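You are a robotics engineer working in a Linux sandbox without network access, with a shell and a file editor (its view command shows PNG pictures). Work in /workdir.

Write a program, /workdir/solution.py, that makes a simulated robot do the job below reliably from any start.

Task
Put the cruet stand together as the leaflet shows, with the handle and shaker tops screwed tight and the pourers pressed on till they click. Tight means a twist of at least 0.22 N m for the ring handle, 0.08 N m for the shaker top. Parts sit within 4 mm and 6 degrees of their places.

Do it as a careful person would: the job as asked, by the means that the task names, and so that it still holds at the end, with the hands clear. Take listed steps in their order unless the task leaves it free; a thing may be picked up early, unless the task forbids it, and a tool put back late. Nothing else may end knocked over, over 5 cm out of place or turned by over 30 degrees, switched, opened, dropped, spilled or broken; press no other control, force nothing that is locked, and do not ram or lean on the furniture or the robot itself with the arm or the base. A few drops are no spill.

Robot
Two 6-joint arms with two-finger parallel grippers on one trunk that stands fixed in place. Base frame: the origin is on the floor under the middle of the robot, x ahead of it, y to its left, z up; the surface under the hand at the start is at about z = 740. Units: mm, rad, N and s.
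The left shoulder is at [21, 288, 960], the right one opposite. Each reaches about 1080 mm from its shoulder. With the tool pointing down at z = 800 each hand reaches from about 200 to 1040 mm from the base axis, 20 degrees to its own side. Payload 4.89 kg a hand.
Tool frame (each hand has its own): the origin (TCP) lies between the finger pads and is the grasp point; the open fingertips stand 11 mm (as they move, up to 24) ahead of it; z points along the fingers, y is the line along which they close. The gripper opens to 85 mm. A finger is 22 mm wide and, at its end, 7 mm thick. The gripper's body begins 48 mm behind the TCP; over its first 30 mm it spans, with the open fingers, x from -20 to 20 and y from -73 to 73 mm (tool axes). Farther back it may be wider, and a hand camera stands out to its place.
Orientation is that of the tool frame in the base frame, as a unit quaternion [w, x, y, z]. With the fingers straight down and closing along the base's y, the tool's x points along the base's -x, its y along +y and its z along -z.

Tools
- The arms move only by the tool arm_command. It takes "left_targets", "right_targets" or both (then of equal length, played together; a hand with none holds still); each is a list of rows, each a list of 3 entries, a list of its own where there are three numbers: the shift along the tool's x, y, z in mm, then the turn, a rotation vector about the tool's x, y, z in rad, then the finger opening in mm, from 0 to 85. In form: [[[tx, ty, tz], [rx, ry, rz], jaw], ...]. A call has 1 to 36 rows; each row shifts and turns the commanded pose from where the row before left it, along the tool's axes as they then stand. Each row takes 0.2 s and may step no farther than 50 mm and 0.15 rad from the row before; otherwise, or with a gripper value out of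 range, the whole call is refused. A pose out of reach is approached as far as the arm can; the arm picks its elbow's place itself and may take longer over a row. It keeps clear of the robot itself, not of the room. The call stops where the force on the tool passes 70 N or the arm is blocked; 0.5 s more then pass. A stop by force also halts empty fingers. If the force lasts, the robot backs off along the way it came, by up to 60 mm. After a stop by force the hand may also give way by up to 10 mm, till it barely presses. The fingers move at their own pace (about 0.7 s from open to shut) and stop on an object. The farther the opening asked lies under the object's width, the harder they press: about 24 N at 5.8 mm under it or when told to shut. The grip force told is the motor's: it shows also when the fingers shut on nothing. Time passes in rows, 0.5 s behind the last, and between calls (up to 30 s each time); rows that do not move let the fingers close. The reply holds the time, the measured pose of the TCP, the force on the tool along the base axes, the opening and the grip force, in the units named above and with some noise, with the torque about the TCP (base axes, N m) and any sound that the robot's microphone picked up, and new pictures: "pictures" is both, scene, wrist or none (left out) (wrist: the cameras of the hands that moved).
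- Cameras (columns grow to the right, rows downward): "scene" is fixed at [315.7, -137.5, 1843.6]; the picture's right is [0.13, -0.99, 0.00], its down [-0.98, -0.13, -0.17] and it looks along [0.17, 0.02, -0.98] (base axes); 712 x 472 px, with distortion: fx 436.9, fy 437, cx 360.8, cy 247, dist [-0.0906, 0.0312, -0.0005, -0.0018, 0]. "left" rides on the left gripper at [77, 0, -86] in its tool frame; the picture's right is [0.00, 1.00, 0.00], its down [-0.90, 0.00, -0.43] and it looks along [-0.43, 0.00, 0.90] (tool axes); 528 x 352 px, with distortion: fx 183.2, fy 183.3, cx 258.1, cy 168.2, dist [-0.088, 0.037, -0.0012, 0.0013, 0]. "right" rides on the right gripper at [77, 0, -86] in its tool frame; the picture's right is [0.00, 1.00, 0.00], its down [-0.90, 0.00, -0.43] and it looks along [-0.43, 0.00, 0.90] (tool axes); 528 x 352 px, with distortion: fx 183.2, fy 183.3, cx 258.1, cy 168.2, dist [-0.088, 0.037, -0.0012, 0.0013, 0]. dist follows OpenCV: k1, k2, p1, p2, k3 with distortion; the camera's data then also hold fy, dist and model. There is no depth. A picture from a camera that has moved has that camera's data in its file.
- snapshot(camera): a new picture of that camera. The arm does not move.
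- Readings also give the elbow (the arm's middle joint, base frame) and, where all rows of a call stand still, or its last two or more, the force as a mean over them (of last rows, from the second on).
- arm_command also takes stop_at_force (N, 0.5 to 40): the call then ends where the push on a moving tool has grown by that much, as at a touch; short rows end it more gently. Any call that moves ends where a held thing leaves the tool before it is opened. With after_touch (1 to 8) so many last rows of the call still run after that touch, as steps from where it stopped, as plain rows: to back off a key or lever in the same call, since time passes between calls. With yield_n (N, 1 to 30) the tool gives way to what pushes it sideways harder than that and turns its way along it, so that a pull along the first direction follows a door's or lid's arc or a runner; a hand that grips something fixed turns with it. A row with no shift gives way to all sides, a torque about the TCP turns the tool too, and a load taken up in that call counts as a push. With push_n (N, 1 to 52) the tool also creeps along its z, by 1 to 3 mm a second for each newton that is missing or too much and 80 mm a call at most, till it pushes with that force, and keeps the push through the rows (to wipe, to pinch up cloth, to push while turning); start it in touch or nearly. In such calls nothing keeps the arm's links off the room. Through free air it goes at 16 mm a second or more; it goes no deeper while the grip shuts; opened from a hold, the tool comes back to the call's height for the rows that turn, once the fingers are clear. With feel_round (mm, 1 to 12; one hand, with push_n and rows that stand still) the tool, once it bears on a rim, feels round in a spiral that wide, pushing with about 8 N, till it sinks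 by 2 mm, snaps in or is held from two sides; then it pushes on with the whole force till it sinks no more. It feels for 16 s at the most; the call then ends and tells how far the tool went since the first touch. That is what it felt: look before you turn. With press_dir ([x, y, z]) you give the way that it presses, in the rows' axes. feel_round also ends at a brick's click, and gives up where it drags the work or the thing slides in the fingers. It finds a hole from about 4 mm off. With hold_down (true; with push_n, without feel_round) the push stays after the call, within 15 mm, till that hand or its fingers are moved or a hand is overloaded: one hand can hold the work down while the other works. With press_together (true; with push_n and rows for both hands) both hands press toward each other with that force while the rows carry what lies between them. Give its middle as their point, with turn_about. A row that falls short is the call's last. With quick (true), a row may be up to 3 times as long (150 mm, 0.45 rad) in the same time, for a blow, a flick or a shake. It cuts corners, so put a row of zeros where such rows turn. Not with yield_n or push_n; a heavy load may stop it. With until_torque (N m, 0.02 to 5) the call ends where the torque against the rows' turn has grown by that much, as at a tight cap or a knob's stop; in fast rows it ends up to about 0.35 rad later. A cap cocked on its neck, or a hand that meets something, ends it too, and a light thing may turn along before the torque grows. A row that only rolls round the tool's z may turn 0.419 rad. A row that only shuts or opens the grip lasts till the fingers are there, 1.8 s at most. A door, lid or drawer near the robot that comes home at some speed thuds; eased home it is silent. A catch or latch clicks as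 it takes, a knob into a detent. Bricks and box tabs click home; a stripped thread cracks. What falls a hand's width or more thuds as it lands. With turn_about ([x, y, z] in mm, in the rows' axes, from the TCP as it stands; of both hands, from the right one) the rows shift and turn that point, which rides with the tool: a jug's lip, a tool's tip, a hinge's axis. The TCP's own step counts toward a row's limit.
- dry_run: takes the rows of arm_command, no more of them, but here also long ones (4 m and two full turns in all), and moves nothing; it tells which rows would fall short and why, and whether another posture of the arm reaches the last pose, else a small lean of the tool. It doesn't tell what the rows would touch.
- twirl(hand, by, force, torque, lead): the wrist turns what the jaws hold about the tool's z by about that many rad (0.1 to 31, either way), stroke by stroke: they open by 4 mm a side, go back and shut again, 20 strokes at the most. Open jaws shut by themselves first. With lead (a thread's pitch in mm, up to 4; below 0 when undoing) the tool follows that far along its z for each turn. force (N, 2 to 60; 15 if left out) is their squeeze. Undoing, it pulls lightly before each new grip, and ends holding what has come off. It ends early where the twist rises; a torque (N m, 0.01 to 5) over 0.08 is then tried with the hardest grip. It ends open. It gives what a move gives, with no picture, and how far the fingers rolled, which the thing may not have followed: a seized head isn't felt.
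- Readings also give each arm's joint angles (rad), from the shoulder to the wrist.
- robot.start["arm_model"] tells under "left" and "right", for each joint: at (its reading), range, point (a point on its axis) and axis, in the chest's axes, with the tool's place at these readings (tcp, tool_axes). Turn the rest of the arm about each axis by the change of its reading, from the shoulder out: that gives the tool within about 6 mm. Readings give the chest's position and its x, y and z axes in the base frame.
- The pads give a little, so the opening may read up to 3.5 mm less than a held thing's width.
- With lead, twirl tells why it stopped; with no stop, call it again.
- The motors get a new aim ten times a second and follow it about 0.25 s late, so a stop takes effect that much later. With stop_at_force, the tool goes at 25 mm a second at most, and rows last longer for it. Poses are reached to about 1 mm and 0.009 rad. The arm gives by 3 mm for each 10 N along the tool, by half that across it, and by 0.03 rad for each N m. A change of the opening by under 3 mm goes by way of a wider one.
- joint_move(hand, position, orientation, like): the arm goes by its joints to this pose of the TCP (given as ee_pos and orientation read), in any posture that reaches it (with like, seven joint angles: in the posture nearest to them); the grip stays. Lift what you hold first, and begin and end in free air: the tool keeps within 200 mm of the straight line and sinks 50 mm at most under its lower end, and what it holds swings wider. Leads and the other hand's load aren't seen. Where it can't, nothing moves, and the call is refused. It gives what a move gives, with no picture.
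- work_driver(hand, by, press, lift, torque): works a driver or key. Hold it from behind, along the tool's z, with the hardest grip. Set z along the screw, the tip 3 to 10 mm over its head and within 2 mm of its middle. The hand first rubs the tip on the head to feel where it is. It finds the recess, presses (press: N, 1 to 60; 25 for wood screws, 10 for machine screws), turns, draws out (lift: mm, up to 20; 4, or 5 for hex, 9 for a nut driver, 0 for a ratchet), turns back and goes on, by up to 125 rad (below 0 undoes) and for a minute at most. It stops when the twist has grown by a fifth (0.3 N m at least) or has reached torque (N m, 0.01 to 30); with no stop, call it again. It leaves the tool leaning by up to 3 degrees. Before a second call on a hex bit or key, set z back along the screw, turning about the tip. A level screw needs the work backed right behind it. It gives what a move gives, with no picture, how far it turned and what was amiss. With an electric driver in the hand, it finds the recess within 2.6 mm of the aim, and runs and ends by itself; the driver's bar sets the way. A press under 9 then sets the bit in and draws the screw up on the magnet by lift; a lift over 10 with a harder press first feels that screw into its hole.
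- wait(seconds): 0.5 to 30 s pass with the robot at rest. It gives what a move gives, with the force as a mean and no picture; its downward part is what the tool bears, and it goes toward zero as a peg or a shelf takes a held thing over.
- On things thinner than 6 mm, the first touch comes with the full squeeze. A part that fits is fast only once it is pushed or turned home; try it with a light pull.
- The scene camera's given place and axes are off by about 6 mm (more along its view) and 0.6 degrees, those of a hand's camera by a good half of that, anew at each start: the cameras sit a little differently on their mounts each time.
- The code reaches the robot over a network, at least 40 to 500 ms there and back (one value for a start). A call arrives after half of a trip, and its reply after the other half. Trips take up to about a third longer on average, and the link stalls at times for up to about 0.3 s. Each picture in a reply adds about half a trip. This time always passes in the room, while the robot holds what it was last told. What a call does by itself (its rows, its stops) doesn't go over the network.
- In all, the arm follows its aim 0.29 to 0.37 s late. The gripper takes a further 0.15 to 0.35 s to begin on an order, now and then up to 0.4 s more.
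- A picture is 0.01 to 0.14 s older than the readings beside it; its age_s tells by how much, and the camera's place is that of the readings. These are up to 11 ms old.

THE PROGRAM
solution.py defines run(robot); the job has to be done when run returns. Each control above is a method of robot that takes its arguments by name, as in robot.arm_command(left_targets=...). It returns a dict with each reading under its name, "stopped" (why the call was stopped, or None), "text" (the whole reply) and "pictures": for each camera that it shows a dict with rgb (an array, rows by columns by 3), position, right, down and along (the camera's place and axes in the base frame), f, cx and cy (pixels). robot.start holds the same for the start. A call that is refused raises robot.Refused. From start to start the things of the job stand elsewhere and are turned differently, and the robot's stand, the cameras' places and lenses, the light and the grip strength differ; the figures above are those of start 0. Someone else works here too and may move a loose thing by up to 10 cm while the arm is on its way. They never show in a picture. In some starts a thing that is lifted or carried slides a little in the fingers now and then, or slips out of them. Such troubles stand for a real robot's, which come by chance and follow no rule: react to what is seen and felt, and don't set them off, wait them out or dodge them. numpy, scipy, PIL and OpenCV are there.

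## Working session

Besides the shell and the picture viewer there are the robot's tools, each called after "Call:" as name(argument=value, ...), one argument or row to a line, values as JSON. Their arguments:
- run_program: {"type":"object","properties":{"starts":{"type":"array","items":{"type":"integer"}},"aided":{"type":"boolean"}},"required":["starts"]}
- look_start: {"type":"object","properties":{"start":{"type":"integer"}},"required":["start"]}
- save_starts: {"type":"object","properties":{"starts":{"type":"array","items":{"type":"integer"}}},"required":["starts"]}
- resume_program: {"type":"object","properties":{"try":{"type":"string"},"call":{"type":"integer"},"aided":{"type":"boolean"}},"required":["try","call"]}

Start 0 reads:
time: 0.0
left_ee_pos: [543.5, 137.1, 1083.5]
left_orientation: [0.0, 0.0, 1.0, 0.0]
left_force: [-0.1, -0.6, 0.1]
left_moment: [0.0, -0.01, 0.04]
left_opening: 85.0
left_finger_force: 0.0
left_joint angles: [0.288, 0.131, 0.0, 1.583, 1.714, 1.571, 0.288]
left_elbow: [113.6, 396.6, 1380.8]
right_ee_pos: [513.4, -350.7, 1020.0]
right_orientation: [0.0, 0.0, 1.0, 0.0]
right_force: [-0.2, 0.4, -0.4]
right_moment: [-0.04, 0.01, 0.03]
right_opening: 85.3
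right_finger_force: 0.1
right_joint angles: [-0.145, -0.08, 0.0, 1.967, 1.887, 1.571, -0.145]
right_elbow: [27.7, -406.6, 1384.8]
chest position: [0.2, -0.1, 959.9]
chest axes: [[1.0, 0.0, 0.0], [0.0, 1.0, 0.0], [0.0, 0.0, 1.0]]
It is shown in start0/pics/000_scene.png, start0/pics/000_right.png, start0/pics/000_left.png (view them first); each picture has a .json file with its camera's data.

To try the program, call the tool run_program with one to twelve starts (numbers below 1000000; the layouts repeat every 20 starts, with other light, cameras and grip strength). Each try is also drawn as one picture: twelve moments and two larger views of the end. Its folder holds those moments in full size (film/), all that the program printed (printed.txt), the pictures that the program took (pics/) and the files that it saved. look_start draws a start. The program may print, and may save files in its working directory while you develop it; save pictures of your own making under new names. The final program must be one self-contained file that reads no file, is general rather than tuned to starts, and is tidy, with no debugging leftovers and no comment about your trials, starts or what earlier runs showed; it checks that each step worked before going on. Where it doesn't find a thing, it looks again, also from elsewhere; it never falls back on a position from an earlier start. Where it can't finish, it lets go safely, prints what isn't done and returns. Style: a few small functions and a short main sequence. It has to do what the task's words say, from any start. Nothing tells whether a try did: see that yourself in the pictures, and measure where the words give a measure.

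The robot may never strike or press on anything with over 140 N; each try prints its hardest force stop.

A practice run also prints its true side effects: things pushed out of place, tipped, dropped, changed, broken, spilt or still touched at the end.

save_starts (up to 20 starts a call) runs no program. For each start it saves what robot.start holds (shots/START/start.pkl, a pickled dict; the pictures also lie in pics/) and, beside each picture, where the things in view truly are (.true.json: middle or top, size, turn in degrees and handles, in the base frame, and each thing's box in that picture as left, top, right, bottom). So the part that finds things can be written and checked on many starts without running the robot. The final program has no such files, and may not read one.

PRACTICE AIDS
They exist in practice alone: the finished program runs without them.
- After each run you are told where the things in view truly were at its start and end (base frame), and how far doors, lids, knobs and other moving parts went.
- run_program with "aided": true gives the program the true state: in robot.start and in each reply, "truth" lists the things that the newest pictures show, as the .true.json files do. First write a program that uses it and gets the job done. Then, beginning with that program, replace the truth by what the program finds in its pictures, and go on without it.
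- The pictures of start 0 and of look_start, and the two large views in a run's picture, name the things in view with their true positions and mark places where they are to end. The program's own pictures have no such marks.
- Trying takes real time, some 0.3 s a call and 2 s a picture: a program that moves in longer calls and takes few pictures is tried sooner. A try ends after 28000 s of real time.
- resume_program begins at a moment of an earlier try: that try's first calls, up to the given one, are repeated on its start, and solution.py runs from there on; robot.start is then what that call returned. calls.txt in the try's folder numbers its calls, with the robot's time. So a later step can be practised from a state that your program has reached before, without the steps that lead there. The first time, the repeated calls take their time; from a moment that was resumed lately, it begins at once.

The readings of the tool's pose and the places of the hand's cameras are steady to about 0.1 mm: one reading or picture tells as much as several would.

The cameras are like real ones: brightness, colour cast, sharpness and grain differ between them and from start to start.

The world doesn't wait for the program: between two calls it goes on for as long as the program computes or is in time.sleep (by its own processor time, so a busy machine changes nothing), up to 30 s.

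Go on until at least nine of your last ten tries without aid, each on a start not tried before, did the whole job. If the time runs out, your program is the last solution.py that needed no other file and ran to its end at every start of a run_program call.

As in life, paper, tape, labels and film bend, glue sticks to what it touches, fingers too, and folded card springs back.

```bash
cd /workdir; ls -laR . | head -50; cat start0/pics/*.json; nproc; free -g; python3 -c "import cv2, scipy, numpy; print(cv2.__version__, scipy.__version__, numpy.__version__)"; pip list 2>/dev/null
```

```text
.:
total 16
drwxr-xr-x  4 agent agent 4096 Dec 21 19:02 .
drwxr-xr-x 22 root  root  4096 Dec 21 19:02 ..
drwxr-xr-x  2 agent agent 4096 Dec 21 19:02 pics
drwxr-xr-x  3 agent agent 4096 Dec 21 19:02 start0

./pics:
total 8
drwxr-xr-x 2 agent agent 4096 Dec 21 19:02 .
drwxr-xr-x 4 agent agent 4096 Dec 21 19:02 ..

./start0:
total 12
drwxr-xr-x 3 agent agent 4096 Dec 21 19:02 .
drwxr-xr-x 4 agent agent 4096 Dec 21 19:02 ..
drwxr-xr-x 2 agent agent 4096 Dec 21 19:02 pics

./start0/pics:
total 956
drwxr-xr-x 2 agent agent   4096 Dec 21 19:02 .
drwxr-xr-x 3 agent agent   4096 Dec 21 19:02 ..
-rw-r--r-- 1 agent agent    270 Jan  1  1970 000_left.json
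-rw-r--r-- 1 agent agent 250005 Jan  1  1970 000_left.png
-rw-r--r-- 1 agent agent    269 Jan  1  1970 000_right.json
-rw-r--r-- 1 agent agent 254940 Jan  1  1970 000_right.png
-rw-r--r-- 1 agent agent    273 Jan  1  1970 000_scene.json
-rw-r--r-- 1 agent agent 443463 Jan  1  1970 000_scene.png
{"position": [467.1, 136.4, 1169.1], "right": [-0.0009, 1.0, -0.0003], "down": [0.9024, 0.001, 0.4308], "along": [0.4308, 0.0002, -0.9024], "f": 183.2, "cx": 258.1, "cy": 168.2, "fy": 183.3, "dist": [-0.088, 0.037, -0.0012, 0.0013, 0], "model": "radial", "age_s": 0.021}{"position": [436.4, -350.4, 1106.1], "right": [-0.0004, 1.0, -0.0], "down": [0.9026, 0.0004, 0.4304], "along": [0.4304, 0.0002, -0.9026], "f": 183.2, "cx": 258.1, "cy": 168.2, "fy": 183.3, "dist": [-0.088, 0.037, -0.0012, 0.0013, 0], "model": "radial", "age_s": 0.021}{"position": [315.7, -137.5, 1843.6], "right": [0.133, -0.9911, 0.0], "down": [-0.976, -0.131, -0.174], "along": [0.1724, 0.0231, -0.9847], "f": 436.9, "cx": 360.8, "cy": 247.0, "fy": 437.0, "dist": [-0.0906, 0.0312, -0.0005, -0.0018, 0], "model": "radial", "age_s": 0.099}2
               total        used        free      shared  buff/cache   available
Mem:               3           0           3           0           0           3
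Swap:              0           0           0
4.12.0 1.16.1 2.3.5
```

View /workdir/start0/pics/000_scene.png

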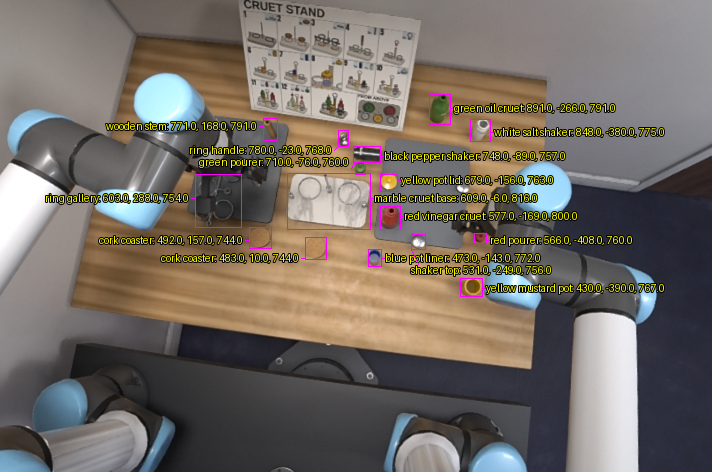

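View /workdir/start0/pics/000_right.png

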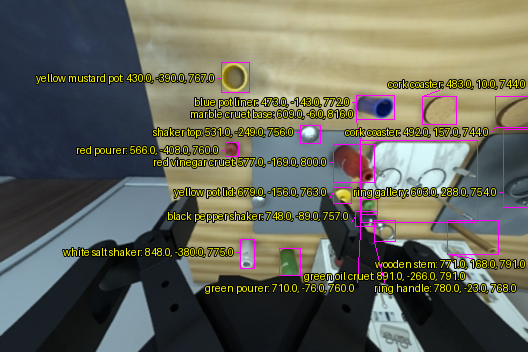

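View /workdir/start0/pics/000_left.png

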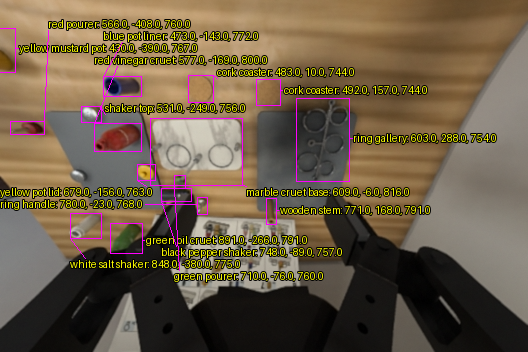

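Call:
save_starts(
  starts=[0,1,2,3,4,5,6,7,8,9,10,11,12,13,14,15,16,17,18,19],
)

```text
shots/0: start.pkl, pics/000_scene.true.json, pics/000_right.true.json, pics/000_left.true.json
shots/1: start.pkl, pics/000_scene.true.json, pics/000_right.true.json, pics/000_left.true.json
shots/2: start.pkl, pics/000_scene.true.json, pics/000_right.true.json, pics/000_left.true.json
shots/3: start.pkl, pics/000_scene.true.json, pics/000_right.true.json, pics/000_left.true.json
shots/4: start.pkl, pics/000_scene.true.json, pics/000_right.true.json, pics/000_left.true.json
shots/5: start.pkl, pics/000_scene.true.json, pics/000_right.true.json, pics/000_left.true.json
shots/6: start.pkl, pics/000_scene.true.json, pics/000_right.true.json, pics/000_left.true.json
shots/7: start.pkl, pics/000_scene.true.json, pics/000_right.true.json, pics/000_left.true.json
shots/8: start.pkl, pics/000_scene.true.json, pics/000_right.true.json, pics/000_left.true.json
shots/9: start.pkl, pics/000_scene.true.json, pics/000_right.true.json, pics/000_left.true.json
shots/10: start.pkl, pics/000_scene.true.json, pics/000_right.true.json, pics/000_left.true.json
shots/11: start.pkl, pics/000_scene.true.json, pics/000_right.true.json, pics/000_left.true.json
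shots/12: start.pkl, pics/000_scene.true.json, pics/000_right.true.json, pics/000_left.true.json
shots/13: start.pkl, pics/000_scene.true.json, pics/000_right.true.json, pics/000_left.true.json
shots/14: start.pkl, pics/000_scene.true.json, pics/000_right.true.json, pics/000_left.true.json
shots/15: start.pkl, pics/000_scene.true.json, pics/000_right.true.json, pics/000_left.true.json
shots/16: start.pkl, pics/000_scene.true.json, pics/000_right.true.json, pics/000_left.true.json
shots/17: start.pkl, pics/000_scene.true.json, pics/000_right.true.json, pics/000_left.true.json
shots/18: start.pkl, pics/000_scene.true.json, pics/000_right.true.json, pics/000_left.true.json
shots/19: start.pkl, pics/000_scene.true.json, pics/000_right.true.json, pics/000_left.true.json
```

```bash
cd /workdir; ls -R shots | head -30; cat shots/0/pics/*scene*.true.json
```

```text
shots:
0
1
10
11
12
13
14
15
16
17
18
19
2
3
4
5
6
7
8
9

shots/0:
pics
start.pkl

shots/0/pics:
000_left.json
000_left.png
000_left.true.json
{"time_s": 0.0, "things": [{"name": "marble cruet base", "centre": [609.0, -6.0, 816.0], "size": [206.0, 126.0, 153.0], "yaw": -90.0, "tilt": 0, "foot_top_z": [740.0, 893.0], "box": [287, 173, 370, 229]}, {"name": "ring gallery", "centre": [603.0, 288.0, 754.0], "size": [202.0, 107.0, 10.0], "yaw": 177.0, "tilt": 0, "foot_top_z": [749.0, 759.0], "box": [195, 174, 241, 227]}, {"name": "wooden stem", "centre": [771.0, 168.0, 791.0], "size": [18.0, 18.0, 85.0], "yaw": -90.0, "tilt": 0, "foot_top_z": [749.0, 834.0], "box": [263, 118, 277, 140]}, {"name": "cork coaster", "centre": [483.0, 10.0, 744.0], "size": [53.0, 53.0, 9.0], "yaw": 8.0, "tilt": 0, "foot_top_z": [740.0, 749.0], "box": [305, 237, 326, 259]}, {"name": "green oil cruet", "centre": [891.0, -266.0, 791.0], "size":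 [46.0, 46.0, 102.0], "yaw": -26.0, "tilt": 0, "foot_top_z": [740.0, 842.0], "box": [429, 94, 450, 124]}, {"name": "cork coaster", "centre": [492.0, 157.0, 744.0], "size": [53.0, 53.0, 9.0], "yaw": 7.0, "tilt": 0, "foot_top_z": [740.0, 749.0], "box": [249, 227, 271, 248]}, {"name": "red vinegar cruet", "centre": [577.0, -169.0, 800.0], "size": [46.0, 46.0, 102.0], "yaw": -162.0, "tilt": 0, "foot_top_z": [749.0, 851.0], "box": [380, 206, 400, 229]}, {"name": "white salt shaker", "centre": [848.0, -380.0, 775.0], "size": [34.0, 34.0, 70.0], "yaw": -67.0, "tilt": 0, "foot_top_z": [740.0, 810.0], "box": [470, 119, 490, 141]}, {"name": "black pepper shaker", "centre": [748.0, -89.0, 757.0], "size": [34.0, 34.0, 70.0], "yaw": -179.0, "tilt": 90, "foot_top_z": [737.0, 777.0], "box": [353, 146, 380, 162]}, {"name": "yellow mustard pot", "centre": [430.0, -390.0, 767.0], "size": [42.0, 42.0, 54.0], "yaw": -39.0, "tilt": 0, "foot_top_z": [740.0, 794.0], "box": [460, 278, 482, 296]}, {"name": "blue pot liner", "centre": [473.0, -143.0, 772.0], "size": [33.0, 33.0, 64.0], "yaw": -89.0, "tilt": 0, "foot_top_z": [740.0, 804.0], "box": [368, 249, 381, 266]}, {"name": "yellow pot lid", "centre": [679.0, -156.0, 763.0], "size": [42.0, 42.0, 28.0], "yaw": -118.0, "tilt": 0, "foot_top_z": [749.0, 777.0], "box": [380, 174, 397, 191]}, {"name": "ring handle", "centre": [780.0, -23.0, 768.0], "size": [44.0, 24.0, 56.0], "yaw": 148.0, "tilt": 0, "foot_top_z": [740.0, 796.0], "box": [338, 130, 348, 146]}, {"name": "green pourer", "centre": [710.0, -76.0, 760.0], "size": [27.0, 27.0, 40.0], "yaw": -115.0, "tilt": 0, "foot_top_z": [740.0, 780.0], "box": [355, 162, 365, 174]}, {"name": "red pourer", "centre": [566.0, -408.0, 760.0], "size": [27.0, 27.0, 40.0], "yaw": 43.0, "tilt": 0, "foot_top_z":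 [740.0, 780.0], "box": [474, 233, 486, 243]}, {"name": "shaker top", "centre": [531.0, -249.0, 756.0], "size": [35.0, 35.0, 15.0], "yaw": -18.0, "tilt": 0, "foot_top_z": [749.0, 764.0], "box": [411, 234, 425, 249]}]}
```

```bash
cd /workdir; mkdir -p tmp; python3 -c "
import pickle, cv2, numpy as np
s=pickle.load(open('shots/0/start.pkl','rb'))
for k,v in s.items():
    if k=='pictures':
        for c,p in v.items(): print(c,{a:(b.shape if hasattr(b,'shape') else b) for a,b in p.items()})
    else: print(k,repr(v))
im=s['pictures']['scene']['rgb'][:,:,::-1]
cv2.imwrite('tmp/a.png',cv2.resize(im[0:140,230:430],None,fx=7,fy=7,interpolation=cv2.INTER_CUBIC))
cv2.imwrite('tmp/b.png',cv2.resize(im[80:320,170:520],None,fx=4,fy=4,interpolation=cv2.INTER_CUBIC))
"
```

```text
stopped None
text 'time: 0.0\nleft_ee_pos: [543.5, 137.1, 1083.5]\nleft_orientation: [0.0, 0.0, 1.0, 0.0]\nleft_force: [-0.1, -0.6, 0.1]\nleft_moment: [0.0, -0.01, 0.04]\nleft_opening: 85.0\nleft_finger_force: 0.0\nleft_joint angles: [0.288, 0.131, 0.0, 1.583, 1.714, 1.571, 0.288]\nleft_elbow: [113.6, 396.6, 1380.8]\nright_ee_pos: [513.4, -350.7, 1020.0]\nright_orientation: [0.0, 0.0, 1.0, 0.0]\nright_force: [-0.2, 0.4, -0.4]\nright_moment: [-0.04, 0.01, 0.03]\nright_opening: 85.3\nright_finger_force: 0.1\nright_joint angles: [-0.145, -0.08, 0.0, 1.967, 1.887, 1.571, -0.145]\nright_elbow: [27.7, -406.6, 1384.8]\nchest position: [0.2, -0.1, 959.9]\nchest axes: [[1.0, 0.0, 0.0], [0.0, 1.0, 0.0], [0.0, 0.0, 1.0]]'
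time 0.0
left_ee_pos [543.5, 137.1, 1083.5]
left_orientation [0.0, 0.0, 1.0, 0.0]
left_force [-0.1, -0.6, 0.1]
left_moment [0.0, -0.01, 0.04]
left_opening 85.0
left_finger_force 0.0
left_joint angles [0.288, 0.131, 0.0, 1.583, 1.714, 1.571, 0.288]
left_elbow [113.6, 396.6, 1380.8]
right_ee_pos [513.4, -350.7, 1020.0]
right_orientation [0.0, 0.0, 1.0, 0.0]
right_force [-0.2, 0.4, -0.4]
right_moment [-0.04, 0.01, 0.03]
right_opening 85.3
right_finger_force 0.1
right_joint angles [-0.145, -0.08, 0.0, 1.967, 1.887, 1.571, -0.145]
right_elbow [27.7, -406.6, 1384.8]
chest position [0.2, -0.1, 959.9]
chest axes [[1.0, 0.0, 0.0], [0.0, 1.0, 0.0], [0.0, 0.0, 1.0]]
scene {'position': (3,), 'right': (3,), 'down': (3,), 'along': (3,), 'f': 436.9, 'cx': 360.8, 'cy': 247.0, 'fy': 437.0, 'dist': (5,), 'model': 'radial', 'age_s': 0.099, 'rgb': (472, 712, 3)}
right {'position': (3,), 'right': (3,), 'down': (3,), 'along': (3,), 'f': 183.2, 'cx': 258.1, 'cy': 168.2, 'fy': 183.3, 'dist': (5,), 'model': 'radial', 'age_s': 0.021, 'rgb': (352, 528, 3)}
left {'position': (3,), 'right': (3,), 'down': (3,), 'along': (3,), 'f': 183.2, 'cx': 258.1, 'cy': 168.2, 'fy': 183.3, 'dist': (5,), 'model': 'radial', 'age_s': 0.021, 'rgb': (352, 528, 3)}
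arm_model {'left': {'at': [0.28746, 0.1316, 0.0, 1.58249, 1.71444, 1.57062, 0.2878], 'range': [[-2.96706, 2.96706], [-1.65806, 1.95477], [0.0, 0.0], [0.03491, 2.86234], [-1.15192, 4.76475], [-2.96706, 2.96706], [-3.05433, 3.05433]], 'point': [[60.0, 420.0, 0.0], [20.9, 287.7, 0.0], [20.9, 287.7, 0.0], [111.5, 397.5, 421.3], [483.6, 287.5, 365.4], [447.6, 165.7, 365.4], [543.5, 137.3, 265.4]], 'axis': [[0.0, 0.0, -1.0], [0.2836, 0.959, 0.0], [0.0, 0.0, 0.0], [0.2836, 0.959, 0.0], [-0.2836, -0.959, 0.0], [0.959, -0.2836, 0.0004], [-0.0003, 0.0004, 1.0]], 'slides': [False, False, False, False, False, False, False], 'tcp': [543.5, 137.2, 123.3], 'tool_axes': [[-1.0, -0.0002, -0.0003], [-0.0002, 1.0, -0.0004], [0.0003, -0.0004, -1.0]]}, 'right': {'at': [-0.14504, -0.08011, 0.0, 1.96629, 1.88618, 1.5708, -0.14504], 'range': [[-2.96706, 2.96706], [-1.65806, 1.95477], [0.0, 0.0], [0.03491, 2.86234], [-1.15192, 4.76475], [-2.96706, 2.96706], [-3.05433, 3.05433]], 'point': [[60.0, -420.0, 0.0], [79.9, -283.5, 0.0], [79.9, -283.5, 0.0], [27.3, -408.2, 423.6], [396.1, -462.0, 302.0], [414.4, -336.3, 302.0], [513.4, -350.8, 202.0]], 'axis': [[0.0, 0.0, 1.0], [0.1445, 0.9895, 0.0], [0.0, 0.0, 0.0], [0.1445, 0.9895, 0.0], [-0.1445, -0.9895, 0.0], [-0.9895, 0.1445, 0.0], [0.0, 0.0, -1.0]], 'slides': [False, False, False, False, False, False, False], 'tcp': [513.4, -350.8, 60.0], 'tool_axes': [[-1.0, 0.0, 0.0], [0.0, 1.0, 0.0], [0.0, 0.0, -1.0]]}}
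```

View /workdir/tmp/a.png

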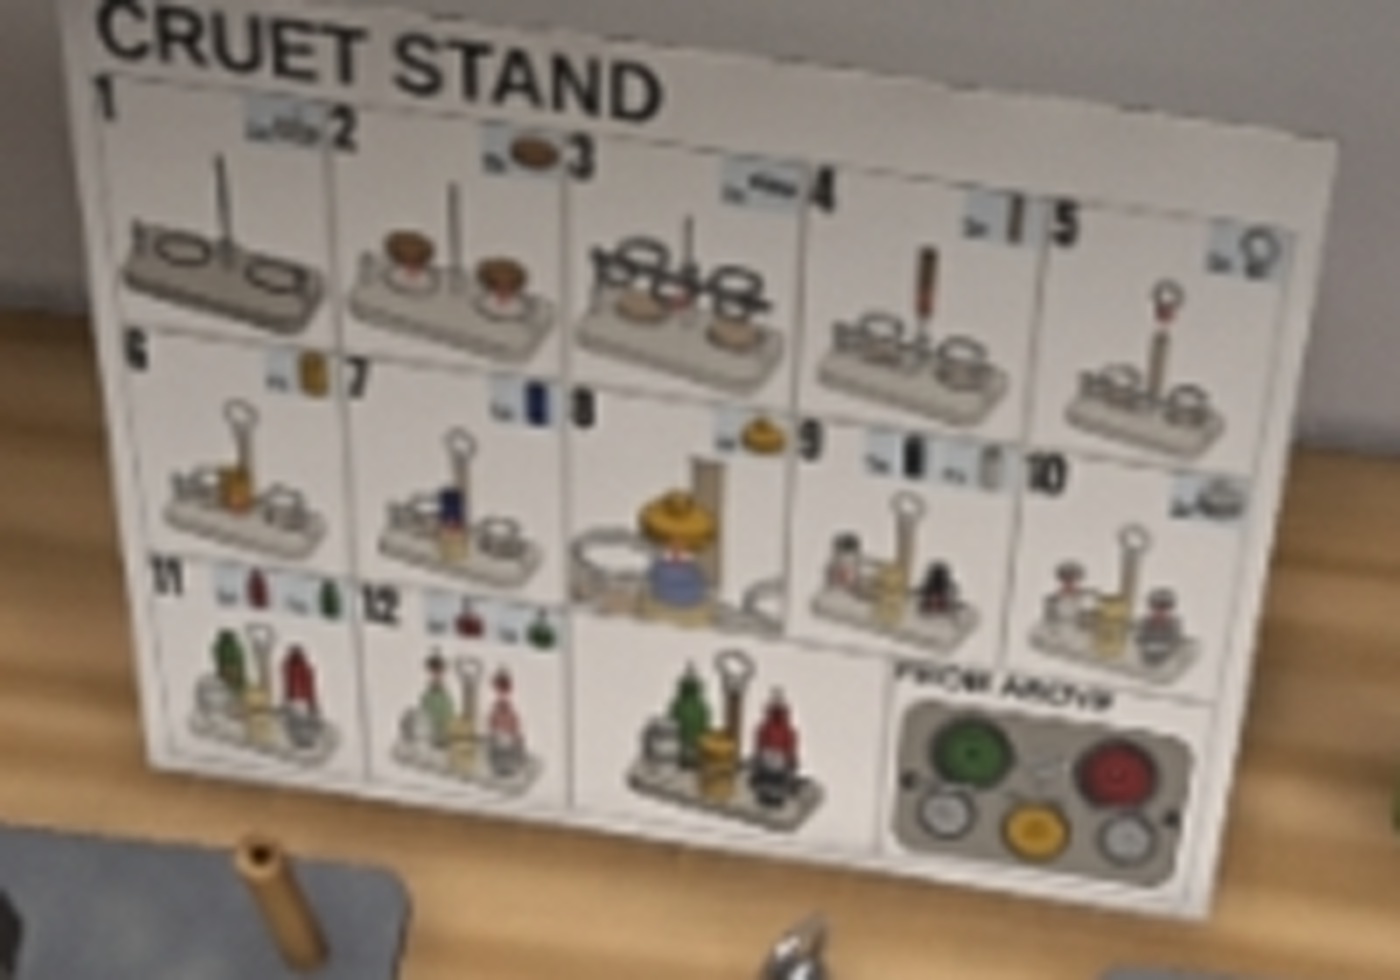

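View /workdir/tmp/b.png

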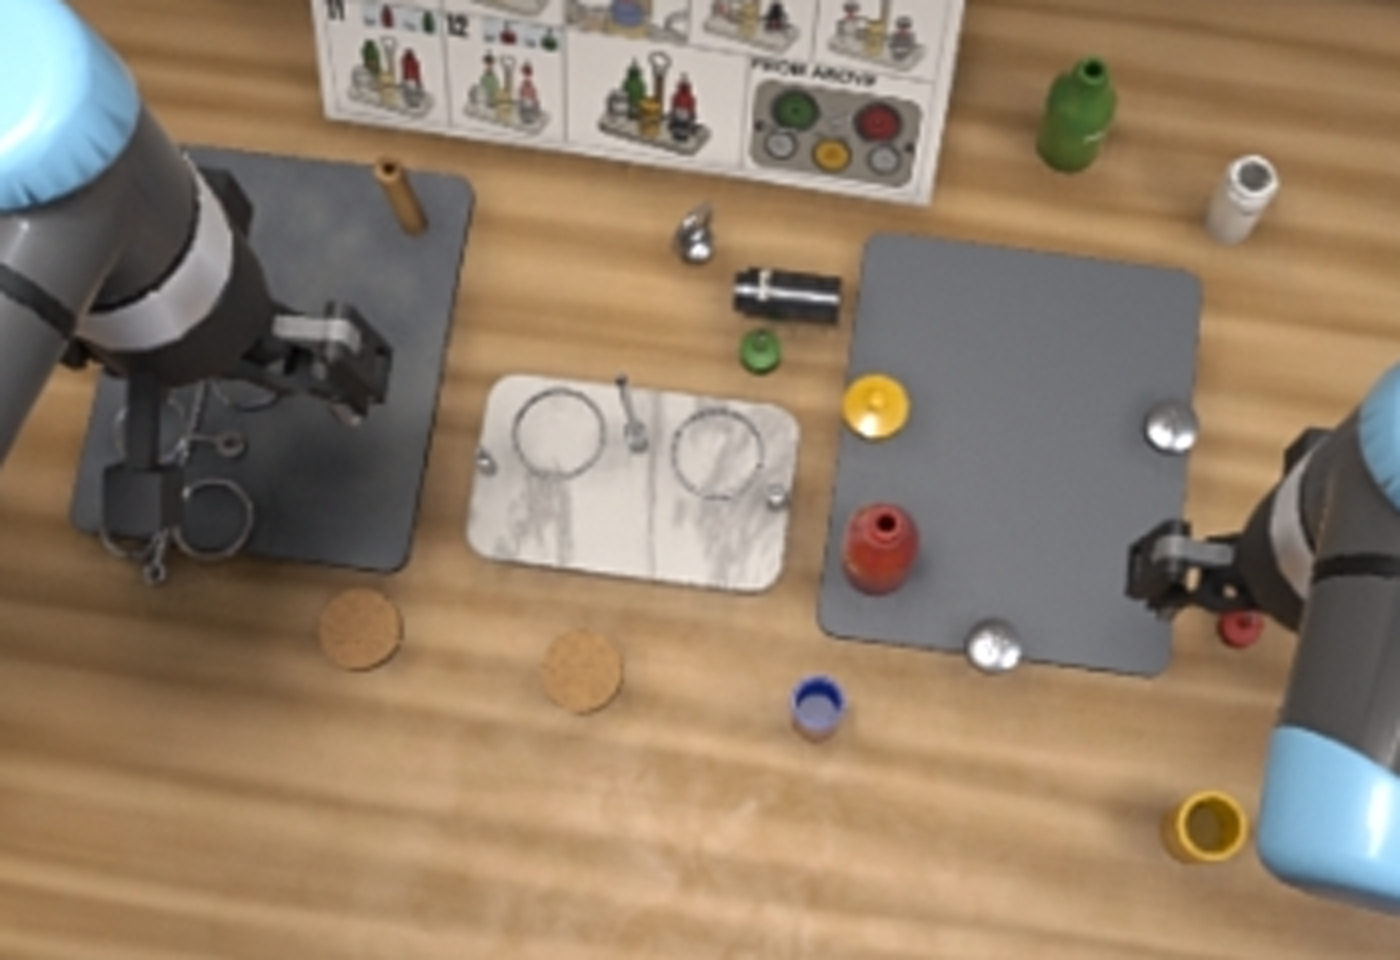

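```bash
cd /workdir; python3 -c "
import pickle, cv2, numpy as np, json
for g in range(5):
    ims=[]
    for i in range(g*4,g*4+4):
        s=pickle.load(open(f'shots/{i}/start.pkl','rb'))
        im=s['pictures']['scene']['rgb'][:,:,::-1].copy()
        im=cv2.resize(im[0:380,60:660],None,fx=1.6,fy=1.6,interpolation=cv2.INTER_CUBIC)
        cv2.putText(im,str(i),(5,30),0,1,(0,255,255),2)
        ims.append(im)
    cv2.imwrite(f'tmp/g{g}.png',np.vstack([np.hstack(ims[:2]),np.hstack(ims[2:])]))
for i in range(20):
    s=pickle.load(open(f'shots/{i}/start.pkl','rb'))
    print('---',i,s['left_ee_pos'],s['right_ee_pos'],s['chest position'],s['pictures']['scene']['position'],s['pictures']['scene']['f'],s['pictures']['left']['f'],s['pictures']['right']['f'])
    seen=[]
    for c in ['scene','left','right']:
        for t in json.load(open(f'shots/{i}/pics/000_{c}.true.json'))['things']:
            k=(t['name'],tuple(t['centre']))
            if k in seen: continue
            seen.append(k)
            if i<5: print(c[0],t['name'],t['centre'],t['size'],t['yaw'],t['tilt'],t['foot_top_z'],{a:b for a,b in t.items() if a not in ('name','centre','size','yaw','tilt','foot_top_z','box')})
    print(len(seen))
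"
```

```text
--- 0 [543.5, 137.1, 1083.5] [513.4, -350.7, 1020.0] [0.2, -0.1, 959.9] [ 315.7 -137.5 1843.6] 436.9 183.2 183.2
s marble cruet base [609.0, -6.0, 816.0] [206.0, 126.0, 153.0] -90.0 0 [740.0, 893.0] {}
s ring gallery [603.0, 288.0, 754.0] [202.0, 107.0, 10.0] 177.0 0 [749.0, 759.0] {}
s wooden stem [771.0, 168.0, 791.0] [18.0, 18.0, 85.0] -90.0 0 [749.0, 834.0] {}
s cork coaster [483.0, 10.0, 744.0] [53.0, 53.0, 9.0] 8.0 0 [740.0, 749.0] {}
s green oil cruet [891.0, -266.0, 791.0] [46.0, 46.0, 102.0] -26.0 0 [740.0, 842.0] {}
s cork coaster [492.0, 157.0, 744.0] [53.0, 53.0, 9.0] 7.0 0 [740.0, 749.0] {}
s red vinegar cruet [577.0, -169.0, 800.0] [46.0, 46.0, 102.0] -162.0 0 [749.0, 851.0] {}
s white salt shaker [848.0, -380.0, 775.0] [34.0, 34.0, 70.0] -67.0 0 [740.0, 810.0] {}
s black pepper shaker [748.0, -89.0, 757.0] [34.0, 34.0, 70.0] -179.0 90 [737.0, 777.0] {}
s yellow mustard pot [430.0, -390.0, 767.0] [42.0, 42.0, 54.0] -39.0 0 [740.0, 794.0] {}
s blue pot liner [473.0, -143.0, 772.0] [33.0, 33.0, 64.0] -89.0 0 [740.0, 804.0] {}
s yellow pot lid [679.0, -156.0, 763.0] [42.0, 42.0, 28.0] -118.0 0 [749.0, 777.0] {}
s ring handle [780.0, -23.0, 768.0] [44.0, 24.0, 56.0] 148.0 0 [740.0, 796.0] {}
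s green pourer [710.0, -76.0, 760.0] [27.0, 27.0, 40.0] -115.0 0 [740.0, 780.0] {}
s red pourer [566.0, -408.0, 760.0] [27.0, 27.0, 40.0] 43.0 0 [740.0, 780.0] {}
s shaker top [531.0, -249.0, 756.0] [35.0, 35.0, 15.0] -18.0 0 [749.0, 764.0] {}
16
--- 1 [705.7, 393.7, 1017.8] [601.5, -146.4, 1014.1] [0.0, 0.0, 960.0] [ -519.1 -1392.7  2088.7] 605.3 183.2 183.2
s marble cruet base [657.0, 113.0, 816.0] [206.0, 126.0, 153.0] 167.0 0 [740.0, 893.0] {}
s ring gallery [576.0, 485.0, 754.0] [202.0, 107.0, 10.0] 84.0 0 [749.0, 759.0] {}
s wooden stem [733.0, 298.0, 791.0] [18.0, 18.0, 85.0] -87.0 0 [749.0, 834.0] {}
s cork coaster [560.0, 278.0, 753.0] [53.0, 53.0, 9.0] -85.0 0 [749.0, 758.0] {}
s green oil cruet [393.0, -184.0, 791.0] [46.0, 46.0, 102.0] 108.0 0 [740.0, 842.0] {}
s red vinegar cruet [626.0, -24.0, 800.0] [46.0, 46.0, 102.0] -116.0 0 [749.0, 851.0] {}
s white salt shaker [669.0, -108.0, 784.0] [34.0, 34.0, 70.0] 44.0 0 [749.0, 819.0] {}
s black pepper shaker [367.0, -55.0, 775.0] [34.0, 34.0, 70.0] 124.0 0 [740.0, 810.0] {}
s yellow mustard pot [585.0, -133.0, 776.0] [42.0, 42.0, 54.0] -71.0 0 [749.0, 803.0] {}
s blue pot liner [447.0, 132.0, 772.0] [33.0, 33.0, 64.0] 101.0 0 [740.0, 804.0] {}
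s yellow pot lid [704.0, -271.0, 759.0] [42.0, 42.0, 28.0] 39.0 15 [738.0, 780.0] {}
s ring handle [504.0, 190.0, 768.0] [44.0, 24.0, 56.0] 167.0 0 [740.0, 796.0] {}
s green pourer [862.0, -184.0, 760.0] [27.0, 27.0, 40.0] 16.0 0 [740.0, 780.0] {}
s red pourer [722.0, -118.0, 769.0] [27.0, 27.0, 40.0] -161.0 0 [749.0, 789.0] {}
s shaker top [451.0, 63.0, 747.0] [35.0, 35.0, 15.0] 64.0 0 [740.0, 755.0] {}
s shaker top [480.0, -327.0, 747.0] [35.0, 35.0, 15.0] 99.0 0 [740.0, 755.0] {}
16
--- 2 [724.4, 293.5, 983.6] [594.8, -273.2, 1075.7] [-0.1, -0.1, 960.0] [ 158.  -705.9 1459.5] 559.7 183.2 183.2
s marble cruet base [586.0, 50.0, 816.0] [206.0, 126.0, 153.0] -90.0 0 [740.0, 893.0] {}
s ring gallery [576.0, 423.0, 753.0] [202.0, 107.0, 10.0] -141.0 6 [738.0, 768.0] {}
s wooden stem [722.0, 214.0, 791.0] [18.0, 18.0, 85.0] -91.0 0 [749.0, 834.0] {}
s cork coaster [420.0, 54.0, 744.0] [53.0, 53.0, 9.0] 128.0 0 [740.0, 749.0] {}
s green oil cruet [539.0, -303.0, 800.0] [46.0, 46.0, 102.0] 3.0 0 [749.0, 851.0] {}
s cork coaster [636.0, 228.0, 753.0] [53.0, 53.0, 9.0] -102.0 0 [749.0, 758.0] {}
s red vinegar cruet [644.0, -234.0, 800.0] [46.0, 46.0, 102.0] -180.0 0 [749.0, 851.0] {}
s white salt shaker [723.0, -65.0, 778.0] [34.0, 34.0, 70.0] 156.0 26 [737.0, 820.0] {}
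s black pepper shaker [387.0, -127.0, 775.0] [34.0, 34.0, 70.0] -85.0 0 [740.0, 810.0] {}
s yellow mustard pot [374.0, -37.0, 767.0] [42.0, 42.0, 54.0] -155.0 0 [740.0, 794.0] {}
s blue pot liner [712.0, -23.0, 772.0] [33.0, 33.0, 64.0] -175.0 0 [740.0, 804.0] {}
s yellow pot lid [737.0, 69.0, 754.0] [42.0, 42.0, 28.0] -29.0 0 [740.0, 768.0] {}
s ring handle [403.0, 214.0, 768.0] [44.0, 24.0, 56.0] 36.0 0 [740.0, 796.0] {}
s green pourer [428.0, -266.0, 760.0] [27.0, 27.0, 40.0] -133.0 0 [740.0, 780.0] {}
s red pourer [561.0, -162.0, 769.0] [27.0, 27.0, 40.0] 95.0 0 [749.0, 789.0] {}
s shaker top [888.0, -279.0, 747.0] [35.0, 35.0, 15.0] -34.0 0 [740.0, 755.0] {}
16
--- 3 [475.7, 356.4, 1074.4] [543.4, -137.6, 990.7] [-0.0, 0.1, 959.9] [ 218.2   63.2 1820.8] 526.1 183.2 183.2
s marble cruet base [426.0, 184.0, 816.0] [206.0, 126.0, 153.0] 165.0 0 [740.0, 893.0] {}
s ring gallery [562.0, 600.0, 752.0] [202.0, 107.0, 10.0] -52.0 5 [738.0, 767.0] {}
s wooden stem [694.0, 390.0, 791.0] [18.0, 18.0, 85.0] -88.0 0 [749.0, 834.0] {}
s cork coaster [577.0, 347.0, 752.0] [53.0, 53.0, 9.0] -109.0 18 [737.0, 767.0] {}
s green oil cruet [687.0, 211.0, 791.0] [46.0, 46.0, 102.0] -66.0 0 [740.0, 842.0] {}
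s cork coaster [440.0, 388.0, 750.0] [53.0, 53.0, 9.0] 82.0 14 [739.0, 762.0] {}
s red vinegar cruet [642.0, -162.0, 800.0] [46.0, 46.0, 102.0] -90.0 0 [749.0, 851.0] {}
s white salt shaker [546.0, -162.0, 784.0] [34.0, 34.0, 70.0] 101.0 0 [749.0, 819.0] {}
s black pepper shaker [589.0, -248.0, 775.0] [34.0, 34.0, 70.0] -90.0 0 [740.0, 810.0] {}
s yellow mustard pot [739.0, -38.0, 776.0] [42.0, 42.0, 54.0] -97.0 0 [749.0, 803.0] {}
s blue pot liner [672.0, 291.0, 772.0] [33.0, 33.0, 64.0] -151.0 0 [740.0, 804.0] {}
s yellow pot lid [663.0, -65.0, 763.0] [42.0, 42.0, 28.0] 58.0 0 [749.0, 777.0] {}
s ring handle [740.0, 285.0, 768.0] [44.0, 24.0, 56.0] 155.0 0 [740.0, 796.0] {}
s green pourer [888.0, -41.0, 760.0] [27.0, 27.0, 40.0] 11.0 0 [740.0, 780.0] {}
s red pourer [672.0, 85.0, 760.0] [27.0, 27.0, 40.0] -116.0 0 [740.0, 780.0] {}
s shaker top [403.0, -58.0, 747.0] [35.0, 35.0, 15.0] -137.0 0 [740.0, 755.0] {}
16
--- 4 [580.7, 146.6, 1054.4] [531.5, -340.0, 1091.1] [-0.1, -0.2, 960.2] [ 153.7  -70.5 1835.5] 538.5 183.2 183.2
s marble cruet base [625.0, 5.0, 816.0] [206.0, 126.0, 153.0] -95.0 0 [740.0, 893.0] {}
s ring gallery [532.0, 315.0, 754.0] [202.0, 107.0, 10.0] 165.0 0 [749.0, 759.0] {}
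s wooden stem [731.0, 189.0, 791.0] [18.0, 18.0, 85.0] -84.0 0 [749.0, 834.0] {}
s cork coaster [756.0, 33.0, 744.0] [53.0, 53.0, 9.0] 82.0 0 [740.0, 749.0] {}
s green oil cruet [831.0, -451.0, 791.0] [46.0, 46.0, 102.0] 140.0 0 [740.0, 842.0] {}
s cork coaster [684.0, 376.0, 753.0] [53.0, 53.0, 9.0] -176.0 0 [749.0, 758.0] {}
s red vinegar cruet [879.0, -318.0, 763.0] [46.0, 46.0, 102.0] 94.0 90 [733.0, 793.0] {}
s white salt shaker [444.0, -108.0, 775.0] [34.0, 34.0, 70.0] -134.0 0 [740.0, 810.0] {}
s black pepper shaker [413.0, -266.0, 775.0] [34.0, 34.0, 70.0] -117.0 0 [740.0, 810.0] {}
s yellow mustard pot [767.0, -76.0, 767.0] [42.0, 42.0, 54.0] 130.0 0 [740.0, 794.0] {}
s blue pot liner [665.0, -353.0, 781.0] [33.0, 33.0, 64.0] 137.0 0 [749.0, 813.0] {}
s yellow pot lid [502.0, -428.0, 754.0] [42.0, 42.0, 28.0] 166.0 0 [740.0, 768.0] {}
s ring handle [416.0, 76.0, 768.0] [44.0, 24.0, 56.0] 22.0 0 [740.0, 796.0] {}
s green pourer [554.0, -197.0, 769.0] [27.0, 27.0, 40.0] 43.0 0 [749.0, 789.0] {}
s red pourer [774.0, -211.0, 769.0] [27.0, 27.0, 40.0] -105.0 0 [749.0, 789.0] {}
s shaker top [360.0, -127.0, 747.0] [35.0, 35.0, 15.0] 165.0 0 [740.0, 755.0] {}
16
--- 5 [557.0, 227.1, 985.1] [621.1, -259.7, 1037.8] [-0.0, 0.1, 959.9] [ 262.8 -348.8 1677. ] 449.9 183.2 183.2
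16
--- 6 [667.2, 285.2, 1014.3] [510.2, -231.8, 1073.3] [-0.2, -0.1, 960.1] [  -85.3 -1525.4  2282. ] 605.3 183.2 183.2
16
--- 7 [647.2, 258.6, 1061.3] [616.5, -230.4, 1010.9] [-0.0, -0.1, 960.0] [ 160.6  213.1 1833.7] 558.1 183.2 183.2
16
--- 8 [663.1, 90.3, 994.6] [527.4, -306.0, 999.5] [0.1, 0.2, 960.0] [ 175.1  -56.9 2199. ] 605.3 183.2 183.2
16
--- 9 [548.2, 117.5, 1037.7] [587.3, -316.4, 1000.6] [-0.0, 0.0, 960.0] [  44.1 -766.8 1240. ] 599.5 183.2 183.2
16
--- 10 [612.4, 297.1, 1038.5] [609.6, -258.7, 991.1] [-0.0, -0.1, 960.1] [ 505.8  104.  1811.8] 585.6 183.2 183.2
16
--- 11 [649.1, 405.7, 1047.9] [527.4, -189.5, 1034.9] [0.1, -0.1, 960.0] [ 111.9 -598.8 1386.7] 552.0 183.2 183.2
16
--- 12 [580.9, 192.6, 997.7] [515.6, -219.9, 1073.4] [-0.1, -0.1, 960.0] [ 176.1 -979.3 1621.6] 605.3 183.2 183.2
16
--- 13 [688.8, 283.3, 1001.4] [641.7, -283.2, 1054.9] [-0.0, 0.1, 959.9] [ 164.  -369.5 1618.5] 540.9 183.2 183.2
16
--- 14 [621.5, 450.1, 990.8] [546.0, -127.3, 996.7] [0.1, 0.2, 960.0] [ 268.8  313.9 1787.4] 562.9 183.2 183.2
16
--- 15 [600.6, 302.5, 1062.9] [524.6, -198.0, 999.3] [0.1, -0.0, 959.9] [ 322.6  225.8 1822.6] 515.6 183.2 183.2
16
--- 16 [574.5, 314.1, 1061.7] [592.1, -143.6, 1010.1] [-0.1, 0.1, 960.0] [  118.4 -1025.5  1377. ] 605.3 183.2 183.2
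16
--- 17 [613.9, 203.5, 1022.5] [701.5, -374.0, 995.8] [-0.1, -0.0, 960.0] [ 175.8 -687.7 1396.8] 605.3 183.2 183.2
16
--- 18 [508.8, 235.6, 1072.7] [596.7, -216.4, 1045.2] [0.1, 0.2, 960.1] [ 277.5 -945.  1562.3] 605.3 183.2 183.2
16
--- 19 [708.3, 272.8, 1008.2] [598.3, -249.6, 1079.1] [-0.1, 0.0, 960.0] [ 293.7  -22.6 1909.9] 542.5 183.2 183.2
16
```

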